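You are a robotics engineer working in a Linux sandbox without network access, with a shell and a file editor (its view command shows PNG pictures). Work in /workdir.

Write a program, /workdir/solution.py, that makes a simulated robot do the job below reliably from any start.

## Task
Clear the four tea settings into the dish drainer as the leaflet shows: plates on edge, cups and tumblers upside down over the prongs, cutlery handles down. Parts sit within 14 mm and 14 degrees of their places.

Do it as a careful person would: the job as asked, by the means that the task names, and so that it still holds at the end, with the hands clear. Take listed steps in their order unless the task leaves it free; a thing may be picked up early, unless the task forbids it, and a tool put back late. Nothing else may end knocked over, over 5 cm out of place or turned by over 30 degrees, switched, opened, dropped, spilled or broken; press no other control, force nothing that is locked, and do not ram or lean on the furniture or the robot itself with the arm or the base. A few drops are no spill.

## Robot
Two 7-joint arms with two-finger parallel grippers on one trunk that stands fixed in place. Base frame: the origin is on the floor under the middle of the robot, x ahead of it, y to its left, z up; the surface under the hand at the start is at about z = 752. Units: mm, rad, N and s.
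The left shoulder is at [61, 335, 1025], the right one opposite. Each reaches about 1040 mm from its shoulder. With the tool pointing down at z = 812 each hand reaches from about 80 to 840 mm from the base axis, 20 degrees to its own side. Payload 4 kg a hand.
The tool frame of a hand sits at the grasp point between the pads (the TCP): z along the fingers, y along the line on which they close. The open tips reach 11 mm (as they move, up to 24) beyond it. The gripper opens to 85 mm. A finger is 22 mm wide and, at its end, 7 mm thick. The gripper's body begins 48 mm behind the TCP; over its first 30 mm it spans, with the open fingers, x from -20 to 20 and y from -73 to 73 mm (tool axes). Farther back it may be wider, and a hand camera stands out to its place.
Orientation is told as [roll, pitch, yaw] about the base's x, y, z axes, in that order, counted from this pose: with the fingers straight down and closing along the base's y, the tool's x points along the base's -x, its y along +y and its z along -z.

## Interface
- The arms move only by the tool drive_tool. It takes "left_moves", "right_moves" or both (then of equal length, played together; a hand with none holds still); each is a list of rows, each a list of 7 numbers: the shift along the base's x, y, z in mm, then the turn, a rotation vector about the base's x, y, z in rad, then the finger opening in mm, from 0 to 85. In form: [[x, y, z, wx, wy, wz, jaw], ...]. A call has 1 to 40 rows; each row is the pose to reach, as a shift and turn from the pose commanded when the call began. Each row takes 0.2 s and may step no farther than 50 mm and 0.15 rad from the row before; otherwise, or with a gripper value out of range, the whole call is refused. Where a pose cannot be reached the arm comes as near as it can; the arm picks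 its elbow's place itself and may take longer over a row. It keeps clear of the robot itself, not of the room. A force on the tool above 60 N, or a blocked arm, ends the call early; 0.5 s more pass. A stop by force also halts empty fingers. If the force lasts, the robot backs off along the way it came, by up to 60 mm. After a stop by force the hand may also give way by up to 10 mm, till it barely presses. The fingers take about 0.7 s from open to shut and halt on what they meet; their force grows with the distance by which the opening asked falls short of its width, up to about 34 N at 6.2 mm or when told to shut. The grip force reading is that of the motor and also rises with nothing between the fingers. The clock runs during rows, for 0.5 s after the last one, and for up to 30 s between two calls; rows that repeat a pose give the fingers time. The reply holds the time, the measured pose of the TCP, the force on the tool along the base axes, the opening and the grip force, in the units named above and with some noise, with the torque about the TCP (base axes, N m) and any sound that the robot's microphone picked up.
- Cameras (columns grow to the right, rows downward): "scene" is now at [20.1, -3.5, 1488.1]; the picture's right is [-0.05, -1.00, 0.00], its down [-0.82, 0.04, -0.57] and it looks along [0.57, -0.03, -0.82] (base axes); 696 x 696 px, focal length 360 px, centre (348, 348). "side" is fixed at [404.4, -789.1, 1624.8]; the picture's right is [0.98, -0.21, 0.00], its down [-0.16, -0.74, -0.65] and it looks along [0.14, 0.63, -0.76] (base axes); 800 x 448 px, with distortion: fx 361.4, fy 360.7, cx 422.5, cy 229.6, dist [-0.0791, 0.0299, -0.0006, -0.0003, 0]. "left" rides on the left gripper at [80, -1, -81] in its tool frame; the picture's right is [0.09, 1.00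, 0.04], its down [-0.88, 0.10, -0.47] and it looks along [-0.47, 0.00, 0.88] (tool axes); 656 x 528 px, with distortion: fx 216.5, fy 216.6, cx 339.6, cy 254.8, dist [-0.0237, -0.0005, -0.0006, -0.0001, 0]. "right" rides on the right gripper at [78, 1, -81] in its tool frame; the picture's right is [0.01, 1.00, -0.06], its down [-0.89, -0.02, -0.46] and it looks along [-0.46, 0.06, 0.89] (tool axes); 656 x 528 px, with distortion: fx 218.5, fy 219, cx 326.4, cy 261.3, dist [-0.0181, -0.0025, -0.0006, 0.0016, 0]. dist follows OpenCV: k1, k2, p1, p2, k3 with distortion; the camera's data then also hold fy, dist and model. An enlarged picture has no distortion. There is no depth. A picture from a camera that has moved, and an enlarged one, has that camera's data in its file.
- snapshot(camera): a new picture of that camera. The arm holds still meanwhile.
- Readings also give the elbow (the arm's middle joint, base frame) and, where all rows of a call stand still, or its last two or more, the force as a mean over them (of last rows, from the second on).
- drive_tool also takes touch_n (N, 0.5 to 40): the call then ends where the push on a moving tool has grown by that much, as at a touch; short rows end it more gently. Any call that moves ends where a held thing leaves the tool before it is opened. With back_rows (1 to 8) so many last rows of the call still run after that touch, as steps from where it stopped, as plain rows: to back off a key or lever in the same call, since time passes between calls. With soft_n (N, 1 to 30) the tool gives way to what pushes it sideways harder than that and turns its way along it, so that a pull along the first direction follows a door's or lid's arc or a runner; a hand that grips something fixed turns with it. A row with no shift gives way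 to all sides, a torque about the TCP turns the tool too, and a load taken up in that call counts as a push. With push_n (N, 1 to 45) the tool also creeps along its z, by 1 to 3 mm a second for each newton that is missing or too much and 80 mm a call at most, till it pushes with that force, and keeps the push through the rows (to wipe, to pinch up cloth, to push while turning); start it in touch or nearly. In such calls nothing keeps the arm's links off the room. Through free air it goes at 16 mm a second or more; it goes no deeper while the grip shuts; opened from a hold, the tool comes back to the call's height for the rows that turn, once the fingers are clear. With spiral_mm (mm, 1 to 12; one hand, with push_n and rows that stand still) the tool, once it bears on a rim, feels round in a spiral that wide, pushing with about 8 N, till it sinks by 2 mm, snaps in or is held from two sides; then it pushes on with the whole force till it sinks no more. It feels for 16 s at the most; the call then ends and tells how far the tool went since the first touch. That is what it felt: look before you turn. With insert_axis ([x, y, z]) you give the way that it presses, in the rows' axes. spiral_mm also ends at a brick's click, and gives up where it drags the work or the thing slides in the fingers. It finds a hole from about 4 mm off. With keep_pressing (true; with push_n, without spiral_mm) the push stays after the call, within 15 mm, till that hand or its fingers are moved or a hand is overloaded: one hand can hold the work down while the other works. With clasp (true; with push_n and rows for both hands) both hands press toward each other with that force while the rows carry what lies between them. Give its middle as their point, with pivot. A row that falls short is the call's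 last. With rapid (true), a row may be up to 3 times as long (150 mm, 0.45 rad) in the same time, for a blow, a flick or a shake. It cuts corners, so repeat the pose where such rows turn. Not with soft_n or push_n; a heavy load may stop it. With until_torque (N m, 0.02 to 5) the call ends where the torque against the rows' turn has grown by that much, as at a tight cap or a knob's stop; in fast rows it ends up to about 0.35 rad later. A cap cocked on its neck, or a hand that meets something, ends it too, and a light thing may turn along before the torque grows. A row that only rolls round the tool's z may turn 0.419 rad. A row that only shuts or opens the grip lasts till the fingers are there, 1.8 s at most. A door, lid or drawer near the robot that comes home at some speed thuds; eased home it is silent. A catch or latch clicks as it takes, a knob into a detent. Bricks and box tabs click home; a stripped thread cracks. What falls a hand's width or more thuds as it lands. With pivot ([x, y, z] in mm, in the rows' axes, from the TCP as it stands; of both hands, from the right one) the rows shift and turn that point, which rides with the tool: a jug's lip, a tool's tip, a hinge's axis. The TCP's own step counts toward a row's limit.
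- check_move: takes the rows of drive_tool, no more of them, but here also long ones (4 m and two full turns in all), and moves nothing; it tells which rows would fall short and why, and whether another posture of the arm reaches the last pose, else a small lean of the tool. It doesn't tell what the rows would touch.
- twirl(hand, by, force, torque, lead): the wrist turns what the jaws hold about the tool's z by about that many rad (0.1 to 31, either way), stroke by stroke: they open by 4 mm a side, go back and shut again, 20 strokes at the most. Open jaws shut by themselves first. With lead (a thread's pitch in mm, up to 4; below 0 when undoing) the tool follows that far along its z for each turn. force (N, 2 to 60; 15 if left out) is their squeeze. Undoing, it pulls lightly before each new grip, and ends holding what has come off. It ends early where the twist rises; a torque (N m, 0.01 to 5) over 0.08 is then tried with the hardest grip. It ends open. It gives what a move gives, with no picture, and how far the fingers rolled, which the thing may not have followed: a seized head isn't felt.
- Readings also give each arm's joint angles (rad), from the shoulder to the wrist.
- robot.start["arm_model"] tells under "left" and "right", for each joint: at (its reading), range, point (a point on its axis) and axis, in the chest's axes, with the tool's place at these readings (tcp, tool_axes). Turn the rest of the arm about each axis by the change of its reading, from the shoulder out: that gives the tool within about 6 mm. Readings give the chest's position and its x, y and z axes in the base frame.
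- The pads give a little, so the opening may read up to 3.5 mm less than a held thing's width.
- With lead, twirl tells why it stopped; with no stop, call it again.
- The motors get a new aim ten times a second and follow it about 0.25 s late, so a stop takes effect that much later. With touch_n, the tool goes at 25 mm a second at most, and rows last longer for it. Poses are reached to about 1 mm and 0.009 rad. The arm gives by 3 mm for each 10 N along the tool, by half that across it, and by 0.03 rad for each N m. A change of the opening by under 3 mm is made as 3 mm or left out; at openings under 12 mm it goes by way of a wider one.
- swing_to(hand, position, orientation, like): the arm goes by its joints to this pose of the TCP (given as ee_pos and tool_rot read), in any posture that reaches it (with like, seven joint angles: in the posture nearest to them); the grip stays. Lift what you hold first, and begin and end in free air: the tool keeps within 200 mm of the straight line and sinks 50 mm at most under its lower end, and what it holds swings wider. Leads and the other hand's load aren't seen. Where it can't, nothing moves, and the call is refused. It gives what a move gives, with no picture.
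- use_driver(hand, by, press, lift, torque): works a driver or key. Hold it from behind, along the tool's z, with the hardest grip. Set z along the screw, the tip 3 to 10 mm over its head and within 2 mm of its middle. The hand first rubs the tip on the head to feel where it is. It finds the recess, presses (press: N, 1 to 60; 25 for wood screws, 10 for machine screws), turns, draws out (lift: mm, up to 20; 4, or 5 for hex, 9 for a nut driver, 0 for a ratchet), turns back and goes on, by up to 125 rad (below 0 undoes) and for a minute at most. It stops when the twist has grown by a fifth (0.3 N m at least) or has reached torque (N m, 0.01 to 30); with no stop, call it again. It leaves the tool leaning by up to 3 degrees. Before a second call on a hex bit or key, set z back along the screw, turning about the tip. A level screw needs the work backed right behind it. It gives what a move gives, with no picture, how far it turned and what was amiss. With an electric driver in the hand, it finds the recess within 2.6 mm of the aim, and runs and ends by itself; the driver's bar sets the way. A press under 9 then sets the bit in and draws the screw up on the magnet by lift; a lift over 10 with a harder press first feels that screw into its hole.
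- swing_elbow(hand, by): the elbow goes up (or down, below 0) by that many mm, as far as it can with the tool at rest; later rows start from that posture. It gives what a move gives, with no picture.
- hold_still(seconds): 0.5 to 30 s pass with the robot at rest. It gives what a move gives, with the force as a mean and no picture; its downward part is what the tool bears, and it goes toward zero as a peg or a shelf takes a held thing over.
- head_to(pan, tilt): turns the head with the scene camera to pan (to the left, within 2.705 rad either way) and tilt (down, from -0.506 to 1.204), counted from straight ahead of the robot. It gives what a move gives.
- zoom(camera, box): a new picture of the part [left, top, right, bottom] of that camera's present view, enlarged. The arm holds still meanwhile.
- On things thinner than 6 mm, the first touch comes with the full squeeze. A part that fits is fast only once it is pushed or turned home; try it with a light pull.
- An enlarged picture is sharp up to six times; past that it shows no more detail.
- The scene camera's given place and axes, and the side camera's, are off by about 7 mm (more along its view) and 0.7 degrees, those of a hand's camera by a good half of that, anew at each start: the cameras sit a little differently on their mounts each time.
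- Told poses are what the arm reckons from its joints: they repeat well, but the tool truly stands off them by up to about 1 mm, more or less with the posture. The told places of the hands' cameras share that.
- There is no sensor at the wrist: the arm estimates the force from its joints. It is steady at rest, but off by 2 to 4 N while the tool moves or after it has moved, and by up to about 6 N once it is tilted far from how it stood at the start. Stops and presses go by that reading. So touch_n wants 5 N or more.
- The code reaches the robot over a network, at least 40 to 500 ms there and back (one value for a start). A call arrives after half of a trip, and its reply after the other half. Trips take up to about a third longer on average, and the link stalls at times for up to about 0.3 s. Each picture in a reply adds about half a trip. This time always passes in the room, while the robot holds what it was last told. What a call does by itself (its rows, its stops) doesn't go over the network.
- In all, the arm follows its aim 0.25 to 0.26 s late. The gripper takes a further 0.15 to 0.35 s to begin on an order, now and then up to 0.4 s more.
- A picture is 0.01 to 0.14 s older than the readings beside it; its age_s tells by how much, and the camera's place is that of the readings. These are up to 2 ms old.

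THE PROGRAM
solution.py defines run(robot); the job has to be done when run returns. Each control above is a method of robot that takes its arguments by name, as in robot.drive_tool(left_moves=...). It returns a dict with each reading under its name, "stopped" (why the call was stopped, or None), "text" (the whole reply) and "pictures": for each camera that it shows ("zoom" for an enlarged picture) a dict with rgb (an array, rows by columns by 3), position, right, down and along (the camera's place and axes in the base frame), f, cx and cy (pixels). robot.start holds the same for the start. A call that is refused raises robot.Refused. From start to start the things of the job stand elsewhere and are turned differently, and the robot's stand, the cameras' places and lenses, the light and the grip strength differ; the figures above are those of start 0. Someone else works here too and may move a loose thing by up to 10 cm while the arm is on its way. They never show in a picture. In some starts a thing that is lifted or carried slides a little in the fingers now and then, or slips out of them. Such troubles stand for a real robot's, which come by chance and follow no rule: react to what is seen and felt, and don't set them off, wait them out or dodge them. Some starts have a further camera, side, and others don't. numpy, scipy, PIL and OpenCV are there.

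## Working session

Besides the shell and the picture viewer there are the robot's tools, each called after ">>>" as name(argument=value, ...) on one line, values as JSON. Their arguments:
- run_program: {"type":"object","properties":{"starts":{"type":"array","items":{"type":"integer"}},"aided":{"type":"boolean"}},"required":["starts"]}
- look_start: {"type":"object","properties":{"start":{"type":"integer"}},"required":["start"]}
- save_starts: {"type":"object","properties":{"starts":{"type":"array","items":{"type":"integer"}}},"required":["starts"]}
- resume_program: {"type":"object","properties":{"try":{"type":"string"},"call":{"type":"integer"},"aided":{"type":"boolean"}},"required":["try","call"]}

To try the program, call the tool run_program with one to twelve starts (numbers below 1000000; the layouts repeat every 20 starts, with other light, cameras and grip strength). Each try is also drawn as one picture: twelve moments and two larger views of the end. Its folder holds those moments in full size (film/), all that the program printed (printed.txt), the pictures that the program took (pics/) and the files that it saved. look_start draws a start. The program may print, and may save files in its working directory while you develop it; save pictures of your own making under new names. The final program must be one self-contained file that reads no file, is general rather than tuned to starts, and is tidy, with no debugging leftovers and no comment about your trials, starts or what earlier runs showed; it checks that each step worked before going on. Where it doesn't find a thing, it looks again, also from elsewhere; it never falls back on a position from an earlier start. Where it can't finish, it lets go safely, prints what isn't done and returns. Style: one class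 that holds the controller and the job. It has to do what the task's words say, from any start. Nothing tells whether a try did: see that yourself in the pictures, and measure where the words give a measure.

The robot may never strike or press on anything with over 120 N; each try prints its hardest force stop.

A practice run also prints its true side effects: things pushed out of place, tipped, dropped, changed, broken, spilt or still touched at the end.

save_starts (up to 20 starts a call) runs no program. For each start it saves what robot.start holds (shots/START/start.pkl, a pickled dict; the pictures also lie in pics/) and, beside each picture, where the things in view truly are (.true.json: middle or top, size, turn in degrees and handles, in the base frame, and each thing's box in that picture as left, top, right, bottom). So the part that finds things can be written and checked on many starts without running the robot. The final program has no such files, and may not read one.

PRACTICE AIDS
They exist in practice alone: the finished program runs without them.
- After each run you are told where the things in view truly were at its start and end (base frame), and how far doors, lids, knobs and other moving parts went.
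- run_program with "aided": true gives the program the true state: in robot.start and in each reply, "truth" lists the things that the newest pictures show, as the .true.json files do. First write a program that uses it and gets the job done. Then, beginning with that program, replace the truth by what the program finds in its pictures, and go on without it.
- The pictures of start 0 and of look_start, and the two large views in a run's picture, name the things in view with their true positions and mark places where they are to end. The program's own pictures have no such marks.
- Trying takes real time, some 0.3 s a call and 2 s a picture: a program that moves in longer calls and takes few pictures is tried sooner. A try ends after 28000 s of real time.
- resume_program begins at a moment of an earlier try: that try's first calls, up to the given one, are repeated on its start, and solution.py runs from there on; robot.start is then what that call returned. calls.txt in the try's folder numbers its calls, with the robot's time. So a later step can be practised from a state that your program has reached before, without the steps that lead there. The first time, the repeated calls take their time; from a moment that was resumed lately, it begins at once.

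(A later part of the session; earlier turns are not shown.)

>>> run_program(starts=[10,11,12,13,14,15,16,17,18,19])

```text
start 10: the program ran to its end; ended at 1848 s after 1218 calls; force stops 0; side effects: none; picture: runs/040_start10/film.png
truly, at the start (base frame, mm): dish drainer middle [559.0, -152.0, 806.0], turned -86.0 degrees; blue cake plate middle [483.0, 208.0, 766.0], turned -92.0 degrees; cake fork middle [484.0, 229.0, 778.0], turned -2.0 degrees; coffee spoon middle [484.0, 191.0, 776.0], turned 178.0 degrees; blue cup middle [456.0, -615.0, 784.0], turned 83.0 degrees; yellow tumbler middle [550.0, 335.0, 796.0], turned 108.0 degrees; blue cake plate middle [654.0, 186.0, 766.0], turned -123.0 degrees; cake fork middle [666.0, 203.0, 778.0], turned -33.0 degrees; coffee spoon middle [643.0, 164.0, 777.0], turned 147.0 degrees; blue cup middle [648.0, 366.0, 784.0], turned 86.0 degrees; yellow tumbler middle [548.0, -613.0, 796.0], turned 73.0 degrees; blue cake plate middle [375.0, -473.0, 766.0], turned -110.0 degrees; cake fork middle [382.0, -453.0, 778.0], turned -19.0 degrees; coffee spoon middle [367.0, -493.0, 776.0], turned 160.0 degrees; blue cup middle [652.0, -599.0, 784.0], turned -37.0 degrees; yellow tumbler middle [461.0, 331.0, 796.0], turned -122.0 degrees
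truly, at the end (base frame, mm): dish drainer middle [559.0, -152.0, 806.0], turned -86.0 degrees; blue cake plate middle [599.0, 31.0, 848.0], turned 13.0 degrees; cake fork middle [490.0, -101.0, 835.0], turned 89.0 degrees; coffee spoon middle [443.0, -109.0, 828.0], turned 96.0 degrees; blue cup middle [536.0, -303.0, 795.0], turned -86.0 degrees; yellow tumbler middle [596.0, -197.0, 807.0], turned -150.0 degrees; blue cake plate middle [602.0, -18.0, 848.0], turned -4.0 degrees; cake fork middle [487.0, -56.0, 835.0], turned 93.0 degrees; coffee spoon middle [441.0, -64.0, 828.0], turned 99.0 degrees; blue cup middle [670.0, -295.0, 795.0], turned -92.0 degrees; yellow tumbler middle [459.0, -207.0, 807.0], turned 64.0 degrees; blue cake plate middle [606.0, -66.0, 848.0], turned 2.0 degrees; cake fork middle [480.0, 35.0, 834.0], turned 90.0 degrees; coffee spoon middle [575.0, -523.0, 763.0], turned 125.0 degrees; blue cup middle [466.0, -309.0, 795.0], turned -86.0 degrees; yellow tumbler middle [662.0, -193.0, 807.0], turned 107.0 degrees
Trouble: a spoon slipped out of the right hand
Trouble: no hand gets at a spoon
Trouble: no hand gets at a spoon
Trouble: no hand gets at a spoon
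Trouble: no hand gets at a spoon
Trouble: no hand gets at a spoon
Trouble: no hand gets at a spoon
Trouble: no hand gets at a spoon
Trouble: no hand gets at a spoon
Trouble: no hand gets at a spoon
Trouble: no hand gets at a spoon
Trouble: no hand gets at a spoon
Trouble: no hand gets at a spoon
Trouble: no hand gets at a spoon
Trouble: no hand gets at a spoon
Trouble: a plate slipped out of the left hand
Trouble: the fingers did not get round a plate
Not in the drainer: spoon

start 11: the program ran to its end; ended at 1794 s after 941 calls; force stops 0; side effects: none; picture: runs/040_start11/film.png
truly, at the start (base frame, mm): dish drainer middle [529.0, 73.0, 800.0], turned -85.0 degrees; blue cake plate middle [429.0, 399.0, 763.0], turned -53.0 degrees; cake fork middle [417.0, 415.0, 774.0], turned 37.0 degrees; coffee spoon middle [439.0, 387.0, 772.0], turned -143.0 degrees; blue cup middle [395.0, 557.0, 780.0], turned 118.0 degrees; yellow tumbler middle [515.0, 526.0, 791.0], turned 102.0 degrees; blue cake plate middle [646.0, 393.0, 763.0], turned -122.0 degrees; cake fork middle [656.0, 410.0, 774.0], turned -31.0 degrees; coffee spoon middle [635.0, 373.0, 773.0], turned 149.0 degrees; blue cup middle [672.0, 595.0, 780.0], turned -73.0 degrees; yellow tumbler middle [627.0, 538.0, 791.0], turned 68.0 degrees; blue cake plate middle [473.0, -254.0, 763.0], turned -81.0 degrees; cake fork middle [470.0, -234.0, 774.0], turned 9.0 degrees; coffee spoon middle [473.0, -268.0, 772.0], turned -1.0 degrees; blue cup middle [554.0, -405.0, 780.0], turned -34.0 degrees; yellow tumbler middle [475.0, -442.0, 791.0], turned -102.0 degrees
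truly, at the end (base frame, mm): dish drainer middle [529.0, 74.0, 800.0], turned -85.0 degrees; blue cake plate middle [564.0, 248.0, 840.0], turned 6.0 degrees; cake fork middle [463.0, 122.0, 827.0], turned 94.0 degrees; coffee spoon middle [417.0, 112.0, 821.0], turned 92.0 degrees; blue cup middle [640.0, -63.0, 790.0], turned -83.0 degrees; yellow tumbler middle [630.0, 34.0, 801.0], turned -77.0 degrees; blue cake plate middle [569.0, 202.0, 840.0], turned 8.0 degrees; cake fork middle [458.0, 164.0, 828.0], turned 81.0 degrees; coffee spoon middle [409.0, 154.0, 820.0], turned 118.0 degrees; blue cup middle [572.0, -68.0, 790.0], turned -84.0 degrees; yellow tumbler middle [565.0, 29.0, 801.0], turned -122.0 degrees; blue cake plate middle [573.0, 156.0, 840.0], turned 10.0 degrees; cake fork middle [452.0, 249.0, 827.0], turned 92.0 degrees; coffee spoon middle [401.0, 239.0, 820.0], turned 136.0 degrees; blue cup middle [508.0, -71.0, 790.0], turned -86.0 degrees; yellow tumbler middle [500.0, 23.0, 801.0], turned 17.0 degrees
All four settings are in the drainer.

start 12: the program ran to its end; ended at 1710 s after 1023 calls; force stops 0; side effects: none; picture: runs/040_start12/film.png
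truly, at the start (base frame, mm): dish drainer middle [514.0, 47.0, 808.0], turned -86.0 degrees; blue cake plate middle [425.0, 341.0, 770.0], turned -85.0 degrees; cake fork middle [423.0, 360.0, 782.0], turned 5.0 degrees; coffee spoon middle [427.0, 324.0, 780.0], turned -175.0 degrees; blue cup middle [727.0, -382.0, 787.0], turned -142.0 degrees; yellow tumbler middle [432.0, 503.0, 799.0], turned 113.0 degrees; blue cake plate middle [611.0, 379.0, 770.0], turned -97.0 degrees; cake fork middle [608.0, 402.0, 782.0], turned 6.0 degrees; coffee spoon middle [611.0, 363.0, 780.0], turned -180.0 degrees; blue cup middle [517.0, 513.0, 787.0], turned 59.0 degrees; yellow tumbler middle [661.0, -396.0, 799.0], turned 103.0 degrees; blue cake plate middle [505.0, -311.0, 770.0], turned -107.0 degrees; cake fork middle [511.0, -292.0, 782.0], turned -17.0 degrees; coffee spoon middle [499.0, -331.0, 780.0], turned -17.0 degrees; blue cup middle [648.0, 531.0, 787.0], turned 10.0 degrees; yellow tumbler middle [574.0, -439.0, 799.0], turned -93.0 degrees
truly, at the end (base frame, mm): dish drainer middle [514.0, 47.0, 808.0], turned -86.0 degrees; blue cake plate middle [555.0, 224.0, 849.0], turned 2.0 degrees; cake fork middle [448.0, 97.0, 837.0], turned 95.0 degrees; coffee spoon middle [401.0, 89.0, 830.0], turned 96.0 degrees; blue cup middle [423.0, -106.0, 798.0], turned -89.0 degrees; yellow tumbler middle [549.0, 2.0, 809.0], turned 38.0 degrees; blue cake plate middle [558.0, 177.0, 850.0], turned -150.0 degrees; cake fork middle [445.0, 141.0, 837.0], turned 92.0 degrees; coffee spoon middle [399.0, 133.0, 830.0], turned 90.0 degrees; blue cup middle [621.0, -94.0, 798.0], turned -85.0 degrees; yellow tumbler middle [416.0, -7.0, 809.0], turned -160.0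 degrees; blue cake plate middle [561.0, 129.0, 850.0], turned -173.0 degrees; cake fork middle [440.0, 229.0, 837.0], turned 87.0 degrees; coffee spoon middle [393.0, 220.0, 830.0], turned 95.0 degrees; blue cup middle [554.0, -98.0, 798.0], turned -86.0 degrees; yellow tumbler middle [482.0, -2.0, 809.0], turned 27.0 degrees
Trouble: a spoon slipped out of the left hand
Trouble: a plate slipped out of the right hand
Trouble: a tumbler is no longer where it was
All four settings are in the drainer.

start 13: the program ran to its end; ended at 1793 s after 987 calls; force stops 0; side effects: none; picture: runs/040_start13/film.png
truly, at the start (base frame, mm): dish drainer middle [485.0, -108.0, 789.0], turned -100.0 degrees; blue cake plate middle [415.0, 217.0, 751.0], turned -59.0 degrees; cake fork middle [405.0, 234.0, 763.0], turned 31.0 degrees; coffee spoon middle [425.0, 204.0, 760.0], turned -149.0 degrees; blue cup middle [636.0, 409.0, 768.0], turned -60.0 degrees; yellow tumbler middle [453.0, 429.0, 779.0], turned 100.0 degrees; blue cake plate middle [580.0, 203.0, 751.0], turned -116.0 degrees; cake fork middle [588.0, 220.0, 763.0], turned -26.0 degrees; coffee spoon middle [571.0, 182.0, 761.0], turned 154.0 degrees; blue cup middle [508.0, -593.0, 768.0], turned -148.0 degrees; yellow tumbler middle [519.0, 370.0, 779.0], turned 50.0 degrees; blue cake plate middle [374.0, -415.0, 751.0], turned -106.0 degrees; cake fork middle [380.0, -397.0, 763.0], turned -16.0 degrees; coffee spoon middle [369.0, -429.0, 760.0], turned -22.0 degrees; blue cup middle [601.0, -556.0, 768.0], turned -158.0 degrees; yellow tumbler middle [399.0, -587.0, 779.0], turned -118.0 degrees
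truly, at the end (base frame, mm): dish drainer middle [486.0, -108.0, 789.0], turned -100.0 degrees; blue cake plate middle [567.0, 51.0, 829.0], turned -10.0 degrees; cake fork middle [436.0, -44.0, 816.0], turned 77.0 degrees; coffee spoon middle [390.0, -41.0, 809.0], turned 74.0 degrees; blue cup middle [492.0, -257.0, 778.0], turned -97.0 degrees; yellow tumbler middle [573.0, -171.0, 790.0], turned -121.0 degrees; blue cake plate middle [558.0, 5.0, 830.0], turned -173.0 degrees; cake fork middle [441.0, -2.0, 816.0], turned 82.0 degrees; coffee spoon middle [396.0, 1.0, 809.0], turned 82.0 degrees; blue cup middle [426.0, -245.0, 778.0], turned -101.0 degrees; yellow tumbler middle [510.0, -160.0, 790.0], turned -101.0 degrees; blue cake plate middle [550.0, -41.0, 829.0], turned -13.0 degrees; cake fork middle [458.0, 82.0, 816.0], turned 83.0 degrees; coffee spoon middle [412.0, 86.0, 810.0], turned 82.0 degrees; blue cup middle [362.0, -234.0, 778.0], turned -100.0 degrees; yellow tumbler middle [380.0, -137.0, 790.0], turned -13.0 degrees
Trouble: a fork slipped out of the left hand
All four settings are in the drainer.

start 14: the program ran to its end; ended at 1504 s after 1019 calls; force stops 0; side effects: none; picture: runs/040_start14/film.png
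truly, at the start (base frame, mm): dish drainer middle [527.0, 122.0, 796.0], turned -75.0 degrees; blue cake plate middle [422.0, 415.0, 759.0], turned -72.0 degrees; cake fork middle [416.0, 434.0, 770.0], turned 18.0 degrees; coffee spoon middle [428.0, 396.0, 768.0], turned 26.0 degrees; blue cup middle [731.0, -326.0, 776.0], turned -147.0 degrees; yellow tumbler middle [431.0, 542.0, 787.0], turned 67.0 degrees; blue cake plate middle [582.0, 462.0, 759.0], turned -110.0 degrees; cake fork middle [589.0, 481.0, 770.0], turned -20.0 degrees; coffee spoon middle [576.0, 440.0, 768.0], turned 160.0 degrees; blue cup middle [510.0, 576.0, 776.0], turned 89.0 degrees; yellow tumbler middle [674.0, 608.0, 787.0], turned 103.0 degrees; blue cake plate middle [441.0, -220.0, 759.0], turned 87.0 degrees; cake fork middle [439.0, -240.0, 770.0], turned 177.0 degrees; coffee spoon middle [438.0, -208.0, 767.0], turned -9.0 degrees; blue cup middle [464.0, -365.0, 776.0], turned -113.0 degrees; yellow tumbler middle [571.0, -333.0, 787.0], turned -118.0 degrees
truly, at the end (base frame, mm): dish drainer middle [527.0, 122.0, 796.0], turned -75.0 degrees; blue cake plate middle [531.0, 301.0, 836.0], turned 18.0 degrees; cake fork middle [453.0, 157.0, 824.0], turned 103.0 degrees; coffee spoon middle [410.0, 140.0, 817.0], turned 106.0 degrees; blue cup middle [533.0, -26.0, 786.0], turned -75.0 degrees; yellow tumbler middle [571.0, 85.0, 797.0], turned 89.0 degrees; blue cake plate middle [544.0, 256.0, 836.0], turned -111.0 degrees; cake fork middle [441.0, 198.0, 824.0], turned 97.0 degrees; coffee spoon middle [398.0, 181.0, 817.0], turned 112.0 degrees; blue cup middle [658.0, 7.0, 786.0], turned -72.0 degrees; yellow tumbler middle [507.0, 68.0, 797.0], turned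 49.0 degrees; blue cake plate middle [556.0, 211.0, 837.0], turned 42.0 degrees; cake fork middle [416.0, 281.0, 823.0], turned 112.0 degrees; coffee spoon middle [376.0, 265.0, 817.0], turned 109.0 degrees; blue cup middle [469.0, -45.0, 786.0], turned -76.0 degrees; yellow tumbler middle [443.0, 50.0, 797.0], turned 7.0 degrees
Trouble: a cup slipped out of the right hand
Trouble: no hand gets at a cup
Trouble: no hand gets at a cup
Trouble: no hand gets at a cup
All four settings are in the drainer.

start 15: the program ran to its end; ended at 1438 s after 954 calls; force stops 0; side effects: none; picture: runs/040_start15/film.png
truly, at the start (base frame, mm): dish drainer middle [476.0, 28.0, 790.0], turned -93.0 degrees; blue cake plate middle [419.0, 356.0, 753.0], turned -70.0 degrees; cake fork middle [413.0, 375.0, 764.0], turned 20.0 degrees; coffee spoon middle [426.0, 342.0, 762.0], turned -158.0 degrees; blue cup middle [495.0, 509.0, 770.0], turned -9.0 degrees; yellow tumbler middle [363.0, -449.0, 781.0], turned 87.0 degrees; blue cake plate middle [620.0, 344.0, 753.0], turned -93.0 degrees; cake fork middle [621.0, 363.0, 764.0], turned -3.0 degrees; coffee spoon middle [623.0, 333.0, 762.0], turned 179.0 degrees; blue cup middle [440.0, -493.0, 770.0], turned 2.0 degrees; yellow tumbler middle [679.0, 467.0, 781.0], turned 68.0 degrees; blue cake plate middle [395.0, -290.0, 753.0], turned 7.0 degrees; cake fork middle [376.0, -292.0, 765.0], turned 104.0 degrees; coffee spoon middle [409.0, -287.0, 762.0], turned -83.0 degrees; blue cup middle [651.0, -434.0, 770.0], turned -28.0 degrees; yellow tumbler middle [592.0, 489.0, 781.0], turned -130.0 degrees
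truly, at the end (base frame, mm): dish drainer middle [476.0, 28.0, 790.0], turned -93.0 degrees; blue cake plate middle [534.0, 195.0, 830.0], turned -2.0 degrees; cake fork middle [418.0, 84.0, 817.0], turned 81.0 degrees; coffee spoon middle [378.0, 81.0, 810.0], turned 42.0 degrees; blue cup middle [565.0, -120.0, 780.0], turned -94.0 degrees; yellow tumbler middle [376.0, -15.0, 791.0], turned 151.0 degrees; blue cake plate middle [532.0, 149.0, 830.0], turned 7.0 degrees; cake fork middle [421.0, 126.0, 817.0], turned 86.0 degrees; coffee spoon middle [380.0, 123.0, 810.0], turned 54.0 degrees; blue cup middle [501.0, -117.0, 780.0], turned -92.0 degrees; yellow tumbler middle [441.0, -17.0, 791.0], turned -131.0 degrees; blue cake plate middle [530.0, 103.0, 830.0], turned 176.0 degrees; cake fork middle [424.0, 211.0, 817.0], turned 81.0 degrees; coffee spoon middle [384.0, 208.0, 811.0], turned 40.0 degrees; blue cup middle [373.0, -109.0, 780.0], turned -93.0 degrees; yellow tumbler middle [505.0, -20.0, 791.0], turned 67.0 degrees
All four settings are in the drainer.

start 16: the program ran to its end; ended at 1493 s after 942 calls; force stops 0; side effects: none; picture: runs/040_start16/film.png
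truly, at the start (base frame, mm): dish drainer middle [555.0, -59.0, 801.0], turned -88.0 degrees; blue cake plate middle [448.0, 239.0, 763.0], turned -76.0 degrees; cake fork middle [443.0, 258.0, 775.0], turned 14.0 degrees; coffee spoon middle [452.0, 219.0, 773.0], turned 10.0 degrees; blue cup middle [724.0, -539.0, 780.0], turned 50.0 degrees; yellow tumbler middle [569.0, 417.0, 792.0], turned 71.0 degrees; blue cake plate middle [645.0, 281.0, 763.0], turned -90.0 degrees; cake fork middle [640.0, 301.0, 775.0], turned 9.0 degrees; coffee spoon middle [647.0, 258.0, 773.0], turned -180.0 degrees; blue cup middle [492.0, 364.0, 780.0], turned -135.0 degrees; yellow tumbler middle [722.0, 435.0, 792.0], turned 53.0 degrees; blue cake plate middle [460.0, -397.0, 763.0], turned -105.0 degrees; cake fork middle [466.0, -378.0, 775.0], turned -15.0 degrees; coffee spoon middle [455.0, -417.0, 773.0], turned -19.0 degrees; blue cup middle [406.0, -546.0, 780.0], turned -108.0 degrees; yellow tumbler middle [554.0, -524.0, 792.0], turned -129.0 degrees
truly, at the end (base frame, mm): dish drainer middle [555.0, -59.0, 801.0], turned -88.0 degrees; blue cake plate middle [601.0, 116.0, 842.0], turned 1.0 degrees; cake fork middle [492.0, -7.0, 829.0], turned 87.0 degrees; coffee spoon middle [444.0, -14.0, 822.0], turned 89.0 degrees; blue cup middle [461.0, -210.0, 791.0], turned -88.0 degrees; yellow tumbler middle [589.0, -107.0, 802.0], turned -138.0 degrees; blue cake plate middle [603.0, 69.0, 843.0], turned -2.0 degrees; cake fork middle [489.0, 36.0, 829.0], turned 75.0 degrees; coffee spoon middle [444.0, 30.0, 822.0], turned 93.0 degrees; blue cup middle [658.0, -203.0, 791.0], turned -85.0 degrees; yellow tumbler middle [522.0, -109.0, 802.0], turned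 -111.0 degrees; blue cake plate middle [604.0, 22.0, 843.0], turned -1.0 degrees; cake fork middle [487.0, 124.0, 829.0], turned 89.0 degrees; coffee spoon middle [440.0, 117.0, 822.0], turned 91.0 degrees; blue cup middle [592.0, -205.0, 791.0], turned -87.0 degrees; yellow tumbler middle [457.0, -111.0, 802.0], turned 71.0 degrees
All four settings are in the drainer.

start 17: the program ran to its end; ended at 1404 s after 936 calls; force stops 0; side effects: none; picture: runs/040_start17/film.png
truly, at the start (base frame, mm): dish drainer middle [621.0, -42.0, 799.0], turned -88.0 degrees; blue cake plate middle [528.0, 260.0, 761.0], turned -157.0 degrees; cake fork middle [546.0, 268.0, 773.0], turned -66.0 degrees; coffee spoon middle [509.0, 253.0, 771.0], turned -70.0 degrees; blue cup middle [595.0, -549.0, 778.0], turned -116.0 degrees; yellow tumbler middle [704.0, 400.0, 790.0], turned 96.0 degrees; blue cake plate middle [715.0, 286.0, 761.0], turned -110.0 degrees; cake fork middle [722.0, 305.0, 773.0], turned -20.0 degrees; coffee spoon middle [708.0, 264.0, 771.0], turned 160.0 degrees; blue cup middle [593.0, 432.0, 778.0], turned 156.0 degrees; yellow tumbler middle [785.0, 473.0, 790.0], turned 65.0 degrees; blue cake plate middle [522.0, -347.0, 761.0], turned 96.0 degrees; cake fork middle [524.0, -367.0, 773.0], turned -174.0 degrees; coffee spoon middle [520.0, -326.0, 771.0], turned -174.0 degrees; blue cup middle [519.0, -537.0, 778.0], turned -73.0 degrees; yellow tumbler middle [486.0, 405.0, 790.0], turned -79.0 degrees
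truly, at the end (base frame, mm): dish drainer middle [621.0, -42.0, 799.0], turned -88.0 degrees; blue cake plate middle [665.0, 134.0, 840.0], turned -150.0 degrees; cake fork middle [557.0, 10.0, 827.0], turned 85.0 degrees; coffee spoon middle [510.0, 3.0, 820.0], turned 102.0 degrees; blue cup middle [592.0, -190.0, 789.0], turned -88.0 degrees; yellow tumbler middle [656.0, -88.0, 800.0], turned -153.0 degrees; blue cake plate middle [667.0, 87.0, 840.0], turned -177.0 degrees; cake fork middle [555.0, 53.0, 827.0], turned 84.0 degrees; coffee spoon middle [507.0, 46.0, 820.0], turned 89.0 degrees; blue cup middle [727.0, -186.0, 789.0], turned -88.0 degrees; yellow tumbler middle [589.0, -92.0, 800.0], turned -142.0 degrees; blue cake plate middle [670.0, 39.0, 840.0], turned 1.0 degrees; cake fork middle [550.0, 141.0, 827.0], turned 93.0 degrees; coffee spoon middle [505.0, 133.0, 821.0], turned 90.0 degrees; blue cup middle [661.0, -188.0, 789.0], turned -87.0 degrees; yellow tumbler middle [720.0, -85.0, 800.0], turned 77.0 degrees
Trouble: a spoon has rolled flat between the fingers
All four settings are in the drainer.

start 18: the program ran to its end; ended at 1556 s after 928 calls; force stops 0; side effects: none; picture: runs/040_start18/film.png
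truly, at the start (base frame, mm): dish drainer middle [642.0, 40.0, 810.0], turned -93.0 degrees; blue cake plate middle [536.0, 359.0, 770.0], turned -83.0 degrees; cake fork middle [534.0, 380.0, 782.0], turned 9.0 degrees; coffee spoon middle [540.0, 342.0, 780.0], turned -173.0 degrees; blue cup middle [751.0, -416.0, 788.0], turned 138.0 degrees; yellow tumbler middle [655.0, -454.0, 800.0], turned 89.0 degrees; blue cake plate middle [755.0, 364.0, 770.0], turned -114.0 degrees; cake fork middle [764.0, 383.0, 782.0], turned -24.0 degrees; coffee spoon middle [746.0, 340.0, 780.0], turned 156.0 degrees; blue cup middle [578.0, -434.0, 788.0], turned 22.0 degrees; yellow tumbler middle [498.0, -422.0, 800.0], turned 64.0 degrees; blue cake plate middle [520.0, -268.0, 770.0], turned -101.0 degrees; cake fork middle [524.0, -248.0, 782.0], turned -11.0 degrees; coffee spoon middle [515.0, -290.0, 780.0], turned -11.0 degrees; blue cup middle [816.0, 484.0, 788.0], turned 115.0 degrees; yellow tumbler middle [549.0, 486.0, 800.0], turned -98.0 degrees
truly, at the end (base frame, mm): dish drainer middle [642.0, 40.0, 810.0], turned -93.0 degrees; blue cake plate middle [707.0, 220.0, 853.0], turned 175.0 degrees; cake fork middle [580.0, 101.0, 839.0], turned 82.0 degrees; coffee spoon middle [530.0, 98.0, 832.0], turned 89.0 degrees; blue cup middle [528.0, -109.0, 799.0], turned -94.0 degrees; yellow tumbler middle [534.0, -5.0, 811.0], turned -132.0 degrees; blue cake plate middle [704.0, 170.0, 854.0], turned 179.0 degrees; cake fork middle [582.0, 147.0, 839.0], turned 78.0 degrees; coffee spoon middle [531.0, 144.0, 832.0], turned 90.0 degrees; blue cup middle [598.0, -114.0, 799.0], turned -92.0 degrees; yellow tumbler middle [604.0, -9.0, 811.0], turned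 -138.0 degrees; blue cake plate middle [701.0, 120.0, 853.0], turned 1.0 degrees; cake fork middle [588.0, 239.0, 839.0], turned 81.0 degrees; coffee spoon middle [538.0, 236.0, 832.0], turned 79.0 degrees; blue cup middle [667.0, -117.0, 799.0], turned -94.0 degrees; yellow tumbler middle [674.0, -12.0, 811.0], turned 65.0 degrees
All four settings are in the drainer.

start 19: the program ran to its end; ended at 1421 s after 942 calls; force stops 0; side effects: none; picture: runs/040_start19/film.png
truly, at the start (base frame, mm): dish drainer middle [547.0, -125.0, 794.0], turned -91.0 degrees; blue cake plate middle [475.0, 186.0, 755.0], turned -92.0 degrees; cake fork middle [476.0, 207.0, 767.0], turned -2.0 degrees; coffee spoon middle [476.0, 169.0, 764.0], turned 170.0 degrees; blue cup middle [507.0, 354.0, 773.0], turned 139.0 degrees; yellow tumbler middle [613.0, 315.0, 784.0], turned 124.0 degrees; blue cake plate middle [653.0, 197.0, 755.0], turned -97.0 degrees; cake fork middle [656.0, 218.0, 767.0], turned -7.0 degrees; coffee spoon middle [652.0, 173.0, 765.0], turned 173.0 degrees; blue cup middle [718.0, 336.0, 773.0], turned 131.0 degrees; yellow tumbler middle [575.0, -601.0, 784.0], turned 53.0 degrees; blue cake plate middle [449.0, -436.0, 755.0], turned -125.0 degrees; cake fork middle [461.0, -419.0, 767.0], turned -30.0 degrees; coffee spoon middle [437.0, -447.0, 764.0], turned -30.0 degrees; blue cup middle [420.0, 382.0, 773.0], turned -48.0 degrees; yellow tumbler middle [358.0, -612.0, 784.0], turned -89.0 degrees
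truly, at the end (base frame, mm): dish drainer middle [547.0, -125.0, 794.0], turned -91.0 degrees; blue cake plate middle [603.0, 56.0, 837.0], turned -2.0 degrees; cake fork middle [482.0, -67.0, 822.0], turned 91.0 degrees; coffee spoon middle [435.0, -72.0, 817.0], turned 87.0 degrees; blue cup middle [579.0, -275.0, 783.0], turned -89.0 degrees; yellow tumbler middle [647.0, -173.0, 795.0], turned 85.0 degrees; blue cake plate middle [602.0, 7.0, 837.0], turned -179.0 degrees; cake fork middle [482.0, -22.0, 824.0], turned 84.0 degrees; coffee spoon middle [434.0, -27.0, 816.0], turned 97.0 degrees; blue cup middle [510.0, -276.0, 783.0], turned -88.0 degrees; yellow tumbler middle [512.0, -173.0, 795.0], turned -164.0 degrees; blue cake plate middle [602.0, -42.0, 837.0], turned 4.0 degrees; cake fork middle [484.0, 69.0, 824.0], turned 87.0 degrees; coffee spoon middle [436.0, 64.0, 816.0], turned 85.0 degrees; blue cup middle [646.0, -275.0, 783.0], turned -90.0 degrees; yellow tumbler middle [579.0, -173.0, 795.0], turned 77.0 degrees
All four settings are in the drainer.
```

```bash
cd /workdir && cp solution.py sol_040.py && ls runs/040_start10 runs/040_start10/film && ls runs/040_start10/pics | wc -l && cat runs/040_start10/printed.txt | head -30
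```

```text
runs/040_start10:
calls.txt
film
film.png
pics
printed.txt
solution.py

runs/040_start10/film:
00_0s.png
01_55s.png
02_100s.png
03_160s.png
04_250s.png
05_402s.png
06_655s.png
07_809s.png
08_997s.png
09_1226s.png
10_1513s.png
11_1848s.png
876
Trouble: a spoon slipped out of the right hand
Trouble: no hand gets at a spoon
Trouble: no hand gets at a spoon
Trouble: no hand gets at a spoon
Trouble: no hand gets at a spoon
Trouble: no hand gets at a spoon
Trouble: no hand gets at a spoon
Trouble: no hand gets at a spoon
Trouble: no hand gets at a spoon
Trouble: no hand gets at a spoon
Trouble: no hand gets at a spoon
Trouble: no hand gets at a spoon
Trouble: no hand gets at a spoon
Trouble: no hand gets at a spoon
Trouble: no hand gets at a spoon
Trouble: a plate slipped out of the left hand
Trouble: the fingers did not get round a plate
Not in the drainer: spoon
```

View /workdir/runs/040_start10/film.png

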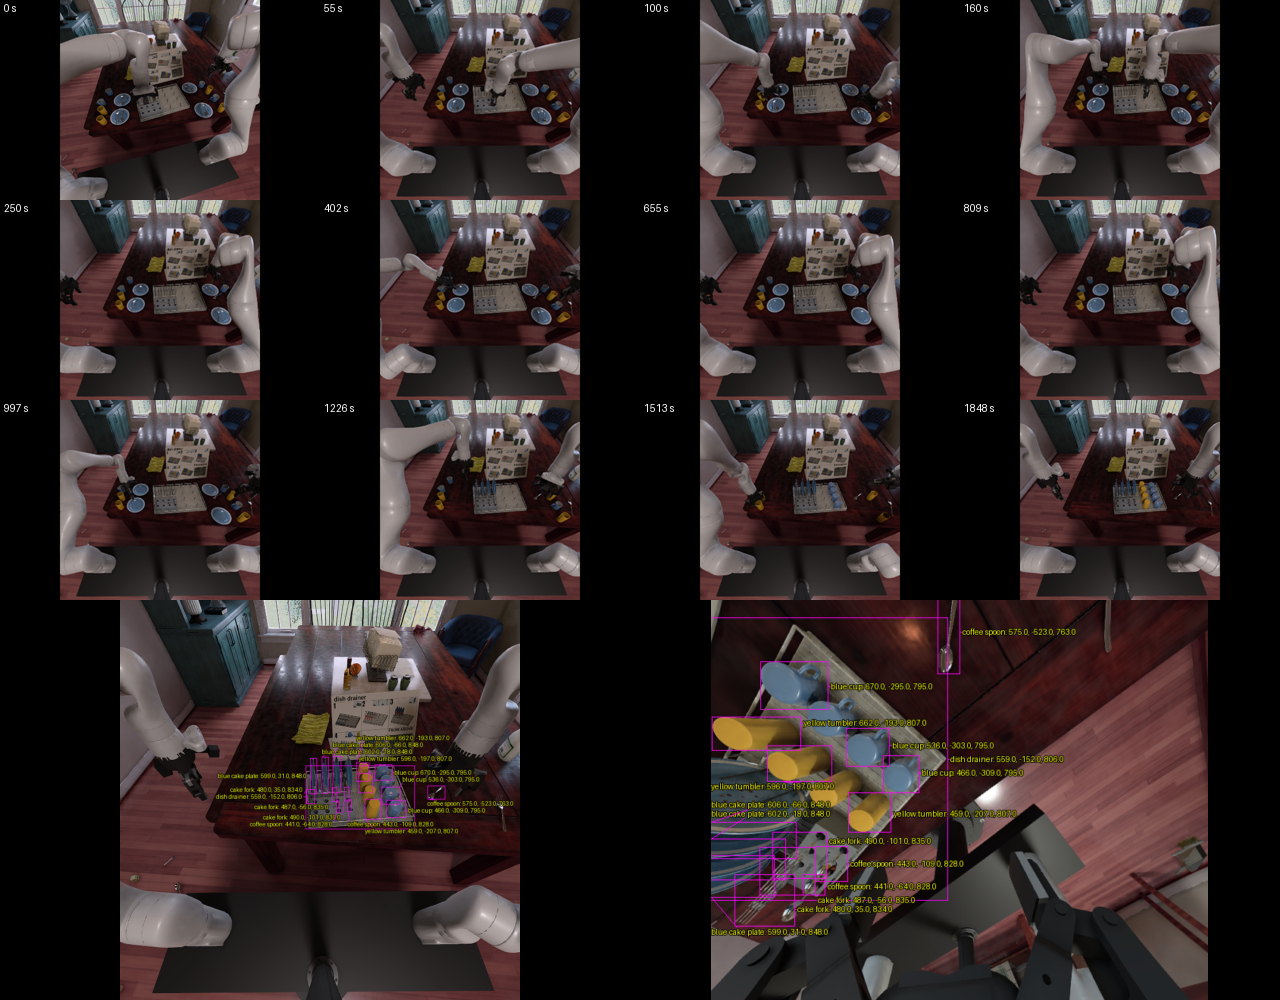

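```bash
cd /workdir && cat src/g_place.py
```

```text
    # --------------------------------------------------------------------- placing

    def plan_place(self, hand):
        thing = self.held[hand]
        return self.choose(hand, *self.placing_ways(hand, thing, thing.grip, thing.width, least=-1.0))

    def way_in(self, kind, goal, height):
        """The poses by which a thing goes from this height down into its place."""
        above, right = moved(goal, height * EZ), self.rack[:3, 0]
        if kind in VESSELS:
            return np.array([above, goal])
        if kind == "plate":
            return moved(above, np.array([-3 * right, -3 * right - 24 * EZ, -32 * EZ, (2 - height) * EZ]))
        # Cutlery ends leaning on the hole's rim already, so that it does not topple and roll when let go.
        end = self.scale * CUTLERY[kind][0]
        rim = pose((end[0] + self.scale * (HOLE_TOP - HOLE_FLOOR)) * EX)
        leaning = rim @ pose(self.scale * PLAY_IN_HOLE[kind] * EZ, turn(EY, -LEAN_IN_HOLE[kind])) @ inverse(rim)
        over_hole = carry(above, (end[0], 0, -OFFSET_IN_HOLE)) - carry(above @ leaning, end)
        return np.array([moved(above @ leaning, over_hole), goal @ leaning])

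    def set_down(self, hand, *way, doubt=6.0):
        """Lowers the held thing through poses, creeps on till it rests, and takes the push off it."""
        if self.descend(hand, *way[:-1], moved(way[-1], doubt * EZ)):
            self.drive(hand, moved(way[-1], -(doubt + 2) * EZ), stride=1, touch_n=6)
        self.log("touched", self.tool(hand)[2, 3] - way[-1][2, 3], self.state[hand + "_force"])  # DEBUG
        self.drive(hand, moved(self.tool(hand), 0.5 * EZ))

    def place(self, hand, plan):
        """Lowers the held thing into its place, lets go and looks how it sits."""
        thing = self.held[hand]
        kind, goal = thing.kind, plan.way[2] @ thing.grip
        self.log("place", hand, self.free_place(hand, kind), "cost %.1f" % plan.cost, "z", plan.way[2][:3, 2], plan.q)  # DEBUG
        self.travel(plan)
        self.drive(hand, plan.way[1], stride=25)
        try:
            self.check_grip(hand, hand)
            self.check_drainer(hand)
            way = self.way_in(kind, goal, plan.way[1][2, 3] - plan.way[2][2, 3]) @ inverse(thing.grip)
            self.drive(hand, way[0])
            self.set_down(hand, *way[1:])
            self.log("seated at %.1f" % (thing.pose[2, 3] - goal[2, 3]), self.state[hand + "_force"])  # DEBUG
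            if thing.pose[2, 3] - goal[2, 3] > 14:
                thing.last = self.middle(thing)
                self.drive(hand, way[0], stride=25)
                raise RuntimeError(f"a {kind} did not go down into its place")
        except RuntimeError:
            self.drive(hand, moved(self.aim[hand], 70 * EZ), stride=25)
            raise
        thing.place = self.free_place(hand, kind)
        self.let_go(hand)
        if kind in ROUND:
            thing.pose = goal
        self.check_seat(hand, thing)

    def let_go(self, hand):
        self.held[hand] = None
        self.grip(hand, self.opening(hand) + 9)
        self.drive(hand, self.aim[hand] @ pose((0, 0, -35)), stride=18)
        self.drive(hand, moved(self.aim[hand], 45 * EZ))

    def is_seated(self, thing, place, lenience=1.0):
        goal = self.places(thing.kind)[place, 0]
        shift = self.middle(thing) - carry(goal, self.scale * middle_of(thing.kind))
        twist = difference(self.nearest_twin(thing.kind, goal, thing.pose), thing.pose)[3:]
        length(shift) < 40 and self.log("SEAT", thing.kind, place, shift @ self.rack[:3, :3], twist @ self.rack[:3, :3] / DEG)  # DEBUG
        trust = (1, 1, ROLL_TRUST.get(thing.kind, 1))
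        return max(length(shift) / SEATED_MM, length(twist * trust) / SEATED_RAD) < lenience

    def loose_poses(self, kind, goal):
        """Rough poses that a thing may have taken in its place."""
        if kind in CUTLERY:
            tries = product([0], (-6, 0, 6), (-9, -3, 3), np.arange(0, 360, 20) * DEG, *[np.arange(-3, 4) / 10] * 2)
            tries = np.array(list(tries))
            return goal @ nudged(pose(rotation=turn(EX, tries[:, 3])), tries * [1, 1, 1, 0, 1, 1])
        centre = pose(self.scale * middle_of(kind))
        play = (-14, -7, 0, 7, 14)
        shifts = ([0], [0], play) if kind == "plate" else (play, play, [0])
        tries = np.array(list(product(*shifts, *[np.arange(-4, 5) * 0.08] * 2, [0])))
        return goal @ centre @ nudged(np.eye(4), tries) @ inverse(centre)

    def check_seat(self, hand, thing, lenience=1.0):
        """Measures how a thing sits in its place, from more sides if in doubt; one that sits badly is to do again."""
        views, expected = [], thing.pose
        loose = self.loose_poses(thing.kind, self.places(thing.kind)[thing.place, 0])
        for sight in ((0.0, 0.2), *SIGHTS[1:]):
            views.append(self.look_from_above(hand, self.middle(thing) + 20 * EZ, 240, 100, sight))
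            views += self.look_at(thing, "scene")
            thing.pose = expected
            freedom = self.freedom(thing.kind, thing.pose, (3, 3, 1), (0.04, 0.04, 0.1 * (thing.kind in CUTLERY)))
            seen = self.refit(views, thing, freedom, loose) > FOUND
            if seen and self.is_seated(thing, thing.place, lenience):
                return
        thing.place, thing.last = None, self.middle(thing)
        if not seen:
            self.forget(thing)
        raise RuntimeError(f"a {thing.kind} does not sit in its place")

    def plan_rest(self, hand, picker):
        """Plans to set the held thing on a free spot of the table near the picker, as level as the grip allows."""
        thing, solids = self.held[hand], self.solids()
        spots = carry(self.rack, list(product(range(-440, 441, 20), range(-100, 161, 20), [0])))
        room = self.gap(spots[:, None] + 15 * EZ, 0, solids[1:])
        fitness = (np.minimum(room, 75 if thing.kind in VESSELS else 95) / 5
                   - length(spots - self.arm[picker].points[0], axis=1) / 200)
        chosen = []
        for k in np.argsort(-fitness):
            if room[k] > 30 and len(chosen) < 8 and all(length(spots[k] - spots[j]) > 70 for j in chosen):
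                chosen.append(k)
        hinge, balls = thing.grip[0 if thing.kind == "plate" else 1, :3], self.load_balls(thing)
        ways, costs = [], []
        flips = (0, 180, 90, 270) if thing.kind in CUTLERY else (0, 180) if thing.kind in VESSELS else (0,)
        for flip, tilt, spin in product(flips, range(-90, 91, 10), range(0, 360, 30)):
            rotation = turn(EZ, spin * DEG) @ turn(EX, flip * DEG) @ turn(hinge, tilt * DEG)
            tool = pose(rotation=rotation) @ inverse(thing.grip)
            points = carry(tool, balls[:, :3])
            tools = moved(tool, spots[chosen] - np.r_[points.mean(0)[:2], (points[:, 2] - balls[:, 3]).min()])
            ways += list(moved(tools[:, None], np.outer((90, 8, -9), EZ)))
            costs += list(abs(tilt) / (1 if thing.kind in VESSELS else 4) + 2 * flips.index(flip) - fitness[chosen])
        tools = np.array(ways)[:, 1]
        free = self.hand_gap(hand, tools, thing.width + 9, solids) > 12
        if thing.kind == "plate":
            free &= tools[:, 2, 2] < -0.7
        return self.choose(hand, ways, np.where(free, costs, np.inf))

    def put_down(self, hand):
        """Sets the held thing on the table, to be taken afresh by a hand that can pass it on or place it."""
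        thing = self.held[hand]
        picker = OTHER[hand] if thing.kind in VESSELS else hand
        plan = required(self.plan_rest(hand, picker), f"there is no room to put a {thing.kind} down")
        self.log("put down", hand, thing.kind, carry(inverse(self.rack), plan.way[2][:3, 3]), (plan.way[2] @ thing.grip)[2, :3])  # DEBUG
        self.travel(plan)
        self.drive(hand, plan.way[1], stride=25)
        self.set_down(hand, plan.way[2], doubt=12)
        self.forget(thing)
        self.held[hand], thing.picker = None, picker
        if thing.kind == "plate":
            # Its far side rests on the table now; the near side comes down on the opened fingers.
            self.grip(hand, 20)
            back = self.aim[hand] @ pose((0, 0, -20))
            self.descend(hand, moved(back, (self.table + 36 - back[2, 3]) * EZ))
        self.let_go(hand)

    def empty(self, hand):
        """Makes sure that the hand holds nothing, and lets its next move open it."""
        if self.held[hand]:
            self.put_down(hand)
        self.jaw[hand] = 85.0

    # --------------------------------------------------------------------- the job

    def holder(self, thing):
        return next((hand for hand in HANDS if self.held[hand] is thing), None)

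    def is_covered(self, plate):
        return any(thing.kind in CUTLERY and self.is_waiting(thing)
                   and length(self.middle(thing) - self.middle(plate)) < 80 for thing in self.things)

    def stow(self, thing):
        """Takes a thing to its place, by way of the other hand if need be."""
        if thing.kind == "plate" and self.is_covered(thing):
            raise RuntimeError("cutlery still lies on a plate")
        for place in self.free_places(thing.kind):
            if not self.holder(thing) and self.is_seated(thing, place, 0.8):
                thing.place = place
                return
        hand = self.holder(thing) or self.pick(thing)
        plan = self.plan_place(hand)
        if not plan:
            hand = self.hand_over(hand)
            plan = self.plan_place(hand)
        if not plan:
            self.put_down(hand)
            raise RuntimeError(f"the {hand} hand does not reach the place for a {thing.kind}")
        self.place(hand, plan)

    def attempt(self, action, *arguments):
        """Does an action and tells whether it worked."""
        try:
            action(*arguments)
        except (RuntimeError, self.robot.Refused) as trouble:
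            print("Trouble:", trouble)
            self.log("TROUBLE", trouble); self.trouble(trouble)  # DEBUG
            return False
        return True

    def next_thing(self, kinds):
        """What to see to next: a held thing, a lost one, one that lies in the drainer, then the others in turn."""
        def rank(thing):
            if self.holder(thing) or thing.pose is None:
                return (-2 if self.holder(thing) else -1,)
            x, y, _ = thing.pose[:3, 3]
            return not self.is_in_drainer(thing), thing.tries // 3, KINDS.index(thing.kind), y < 0, x

        return min((thing for thing in self.things if thing.place is None and thing.tries < TRIES
                    and (thing.kind in kinds or thing.pose is None)), key=rank, default=None)

    def stow_all(self, kinds):
        """Stows all things of these kinds; one that keeps failing in the hand is put down and taken afresh."""
        failures = 0
        while thing := self.next_thing(kinds):
            self.log("=====", thing.kind, thing.tries)  # DEBUG
            self.variety = np.clip(thing.tries / 2 - 0.5, 0, 2.5)
            worked = self.attempt(self.search if thing.pose is None else self.stow, thing)
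            thing.tries += not worked
            failures = failures + 1 if self.holder(thing) else 0
            if failures > 2 or (failures and thing.tries >= TRIES):
                self.attempt(self.put_down, self.holder(thing))

    def inspect(self, kinds, lenience):
        """Looks again at the stowed things of these kinds; those that have left their places are to do again."""
        hand = "right" if kinds[-1] in VESSELS else "left"
        stowed = [thing for thing in self.things if thing.kind in kinds and thing.place is not None]
        self.log("===== inspect")  # DEBUG
        self.attempt(self.park, OTHER[hand])
        for thing in sorted(stowed, key=lambda thing: (thing.kind, thing.place)):
            self.attempt(self.check_seat, hand, thing, lenience)

    def clear_table(self):
        """Takes the leaflet's steps in turn, and at last looks whether the cutlery has been shaken."""
        if any(self.attempt(self.take_bearings) for _ in range(3)):
            for kinds, lenience in zip(LEAFLET_STEPS + LEAFLET_STEPS[:1], (1.0, 1.0, 1.0, 1.3)):
                self.stow_all(kinds)
                self.inspect(kinds, lenience)
                self.stow_all(kinds)
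        self.finish()

    def finish(self):
        """Empties the hands, takes them clear and tells what is not done."""
        for hand in self.inner_first():
            any(self.attempt(self.empty, hand) for _ in range(3))
            self.attempt(self.park, hand)
        undone = [thing.kind for thing in self.things if thing.place is None]
        print("Not in the drainer: " + ", ".join(undone) if undone else "All four settings are in the drainer.")
```

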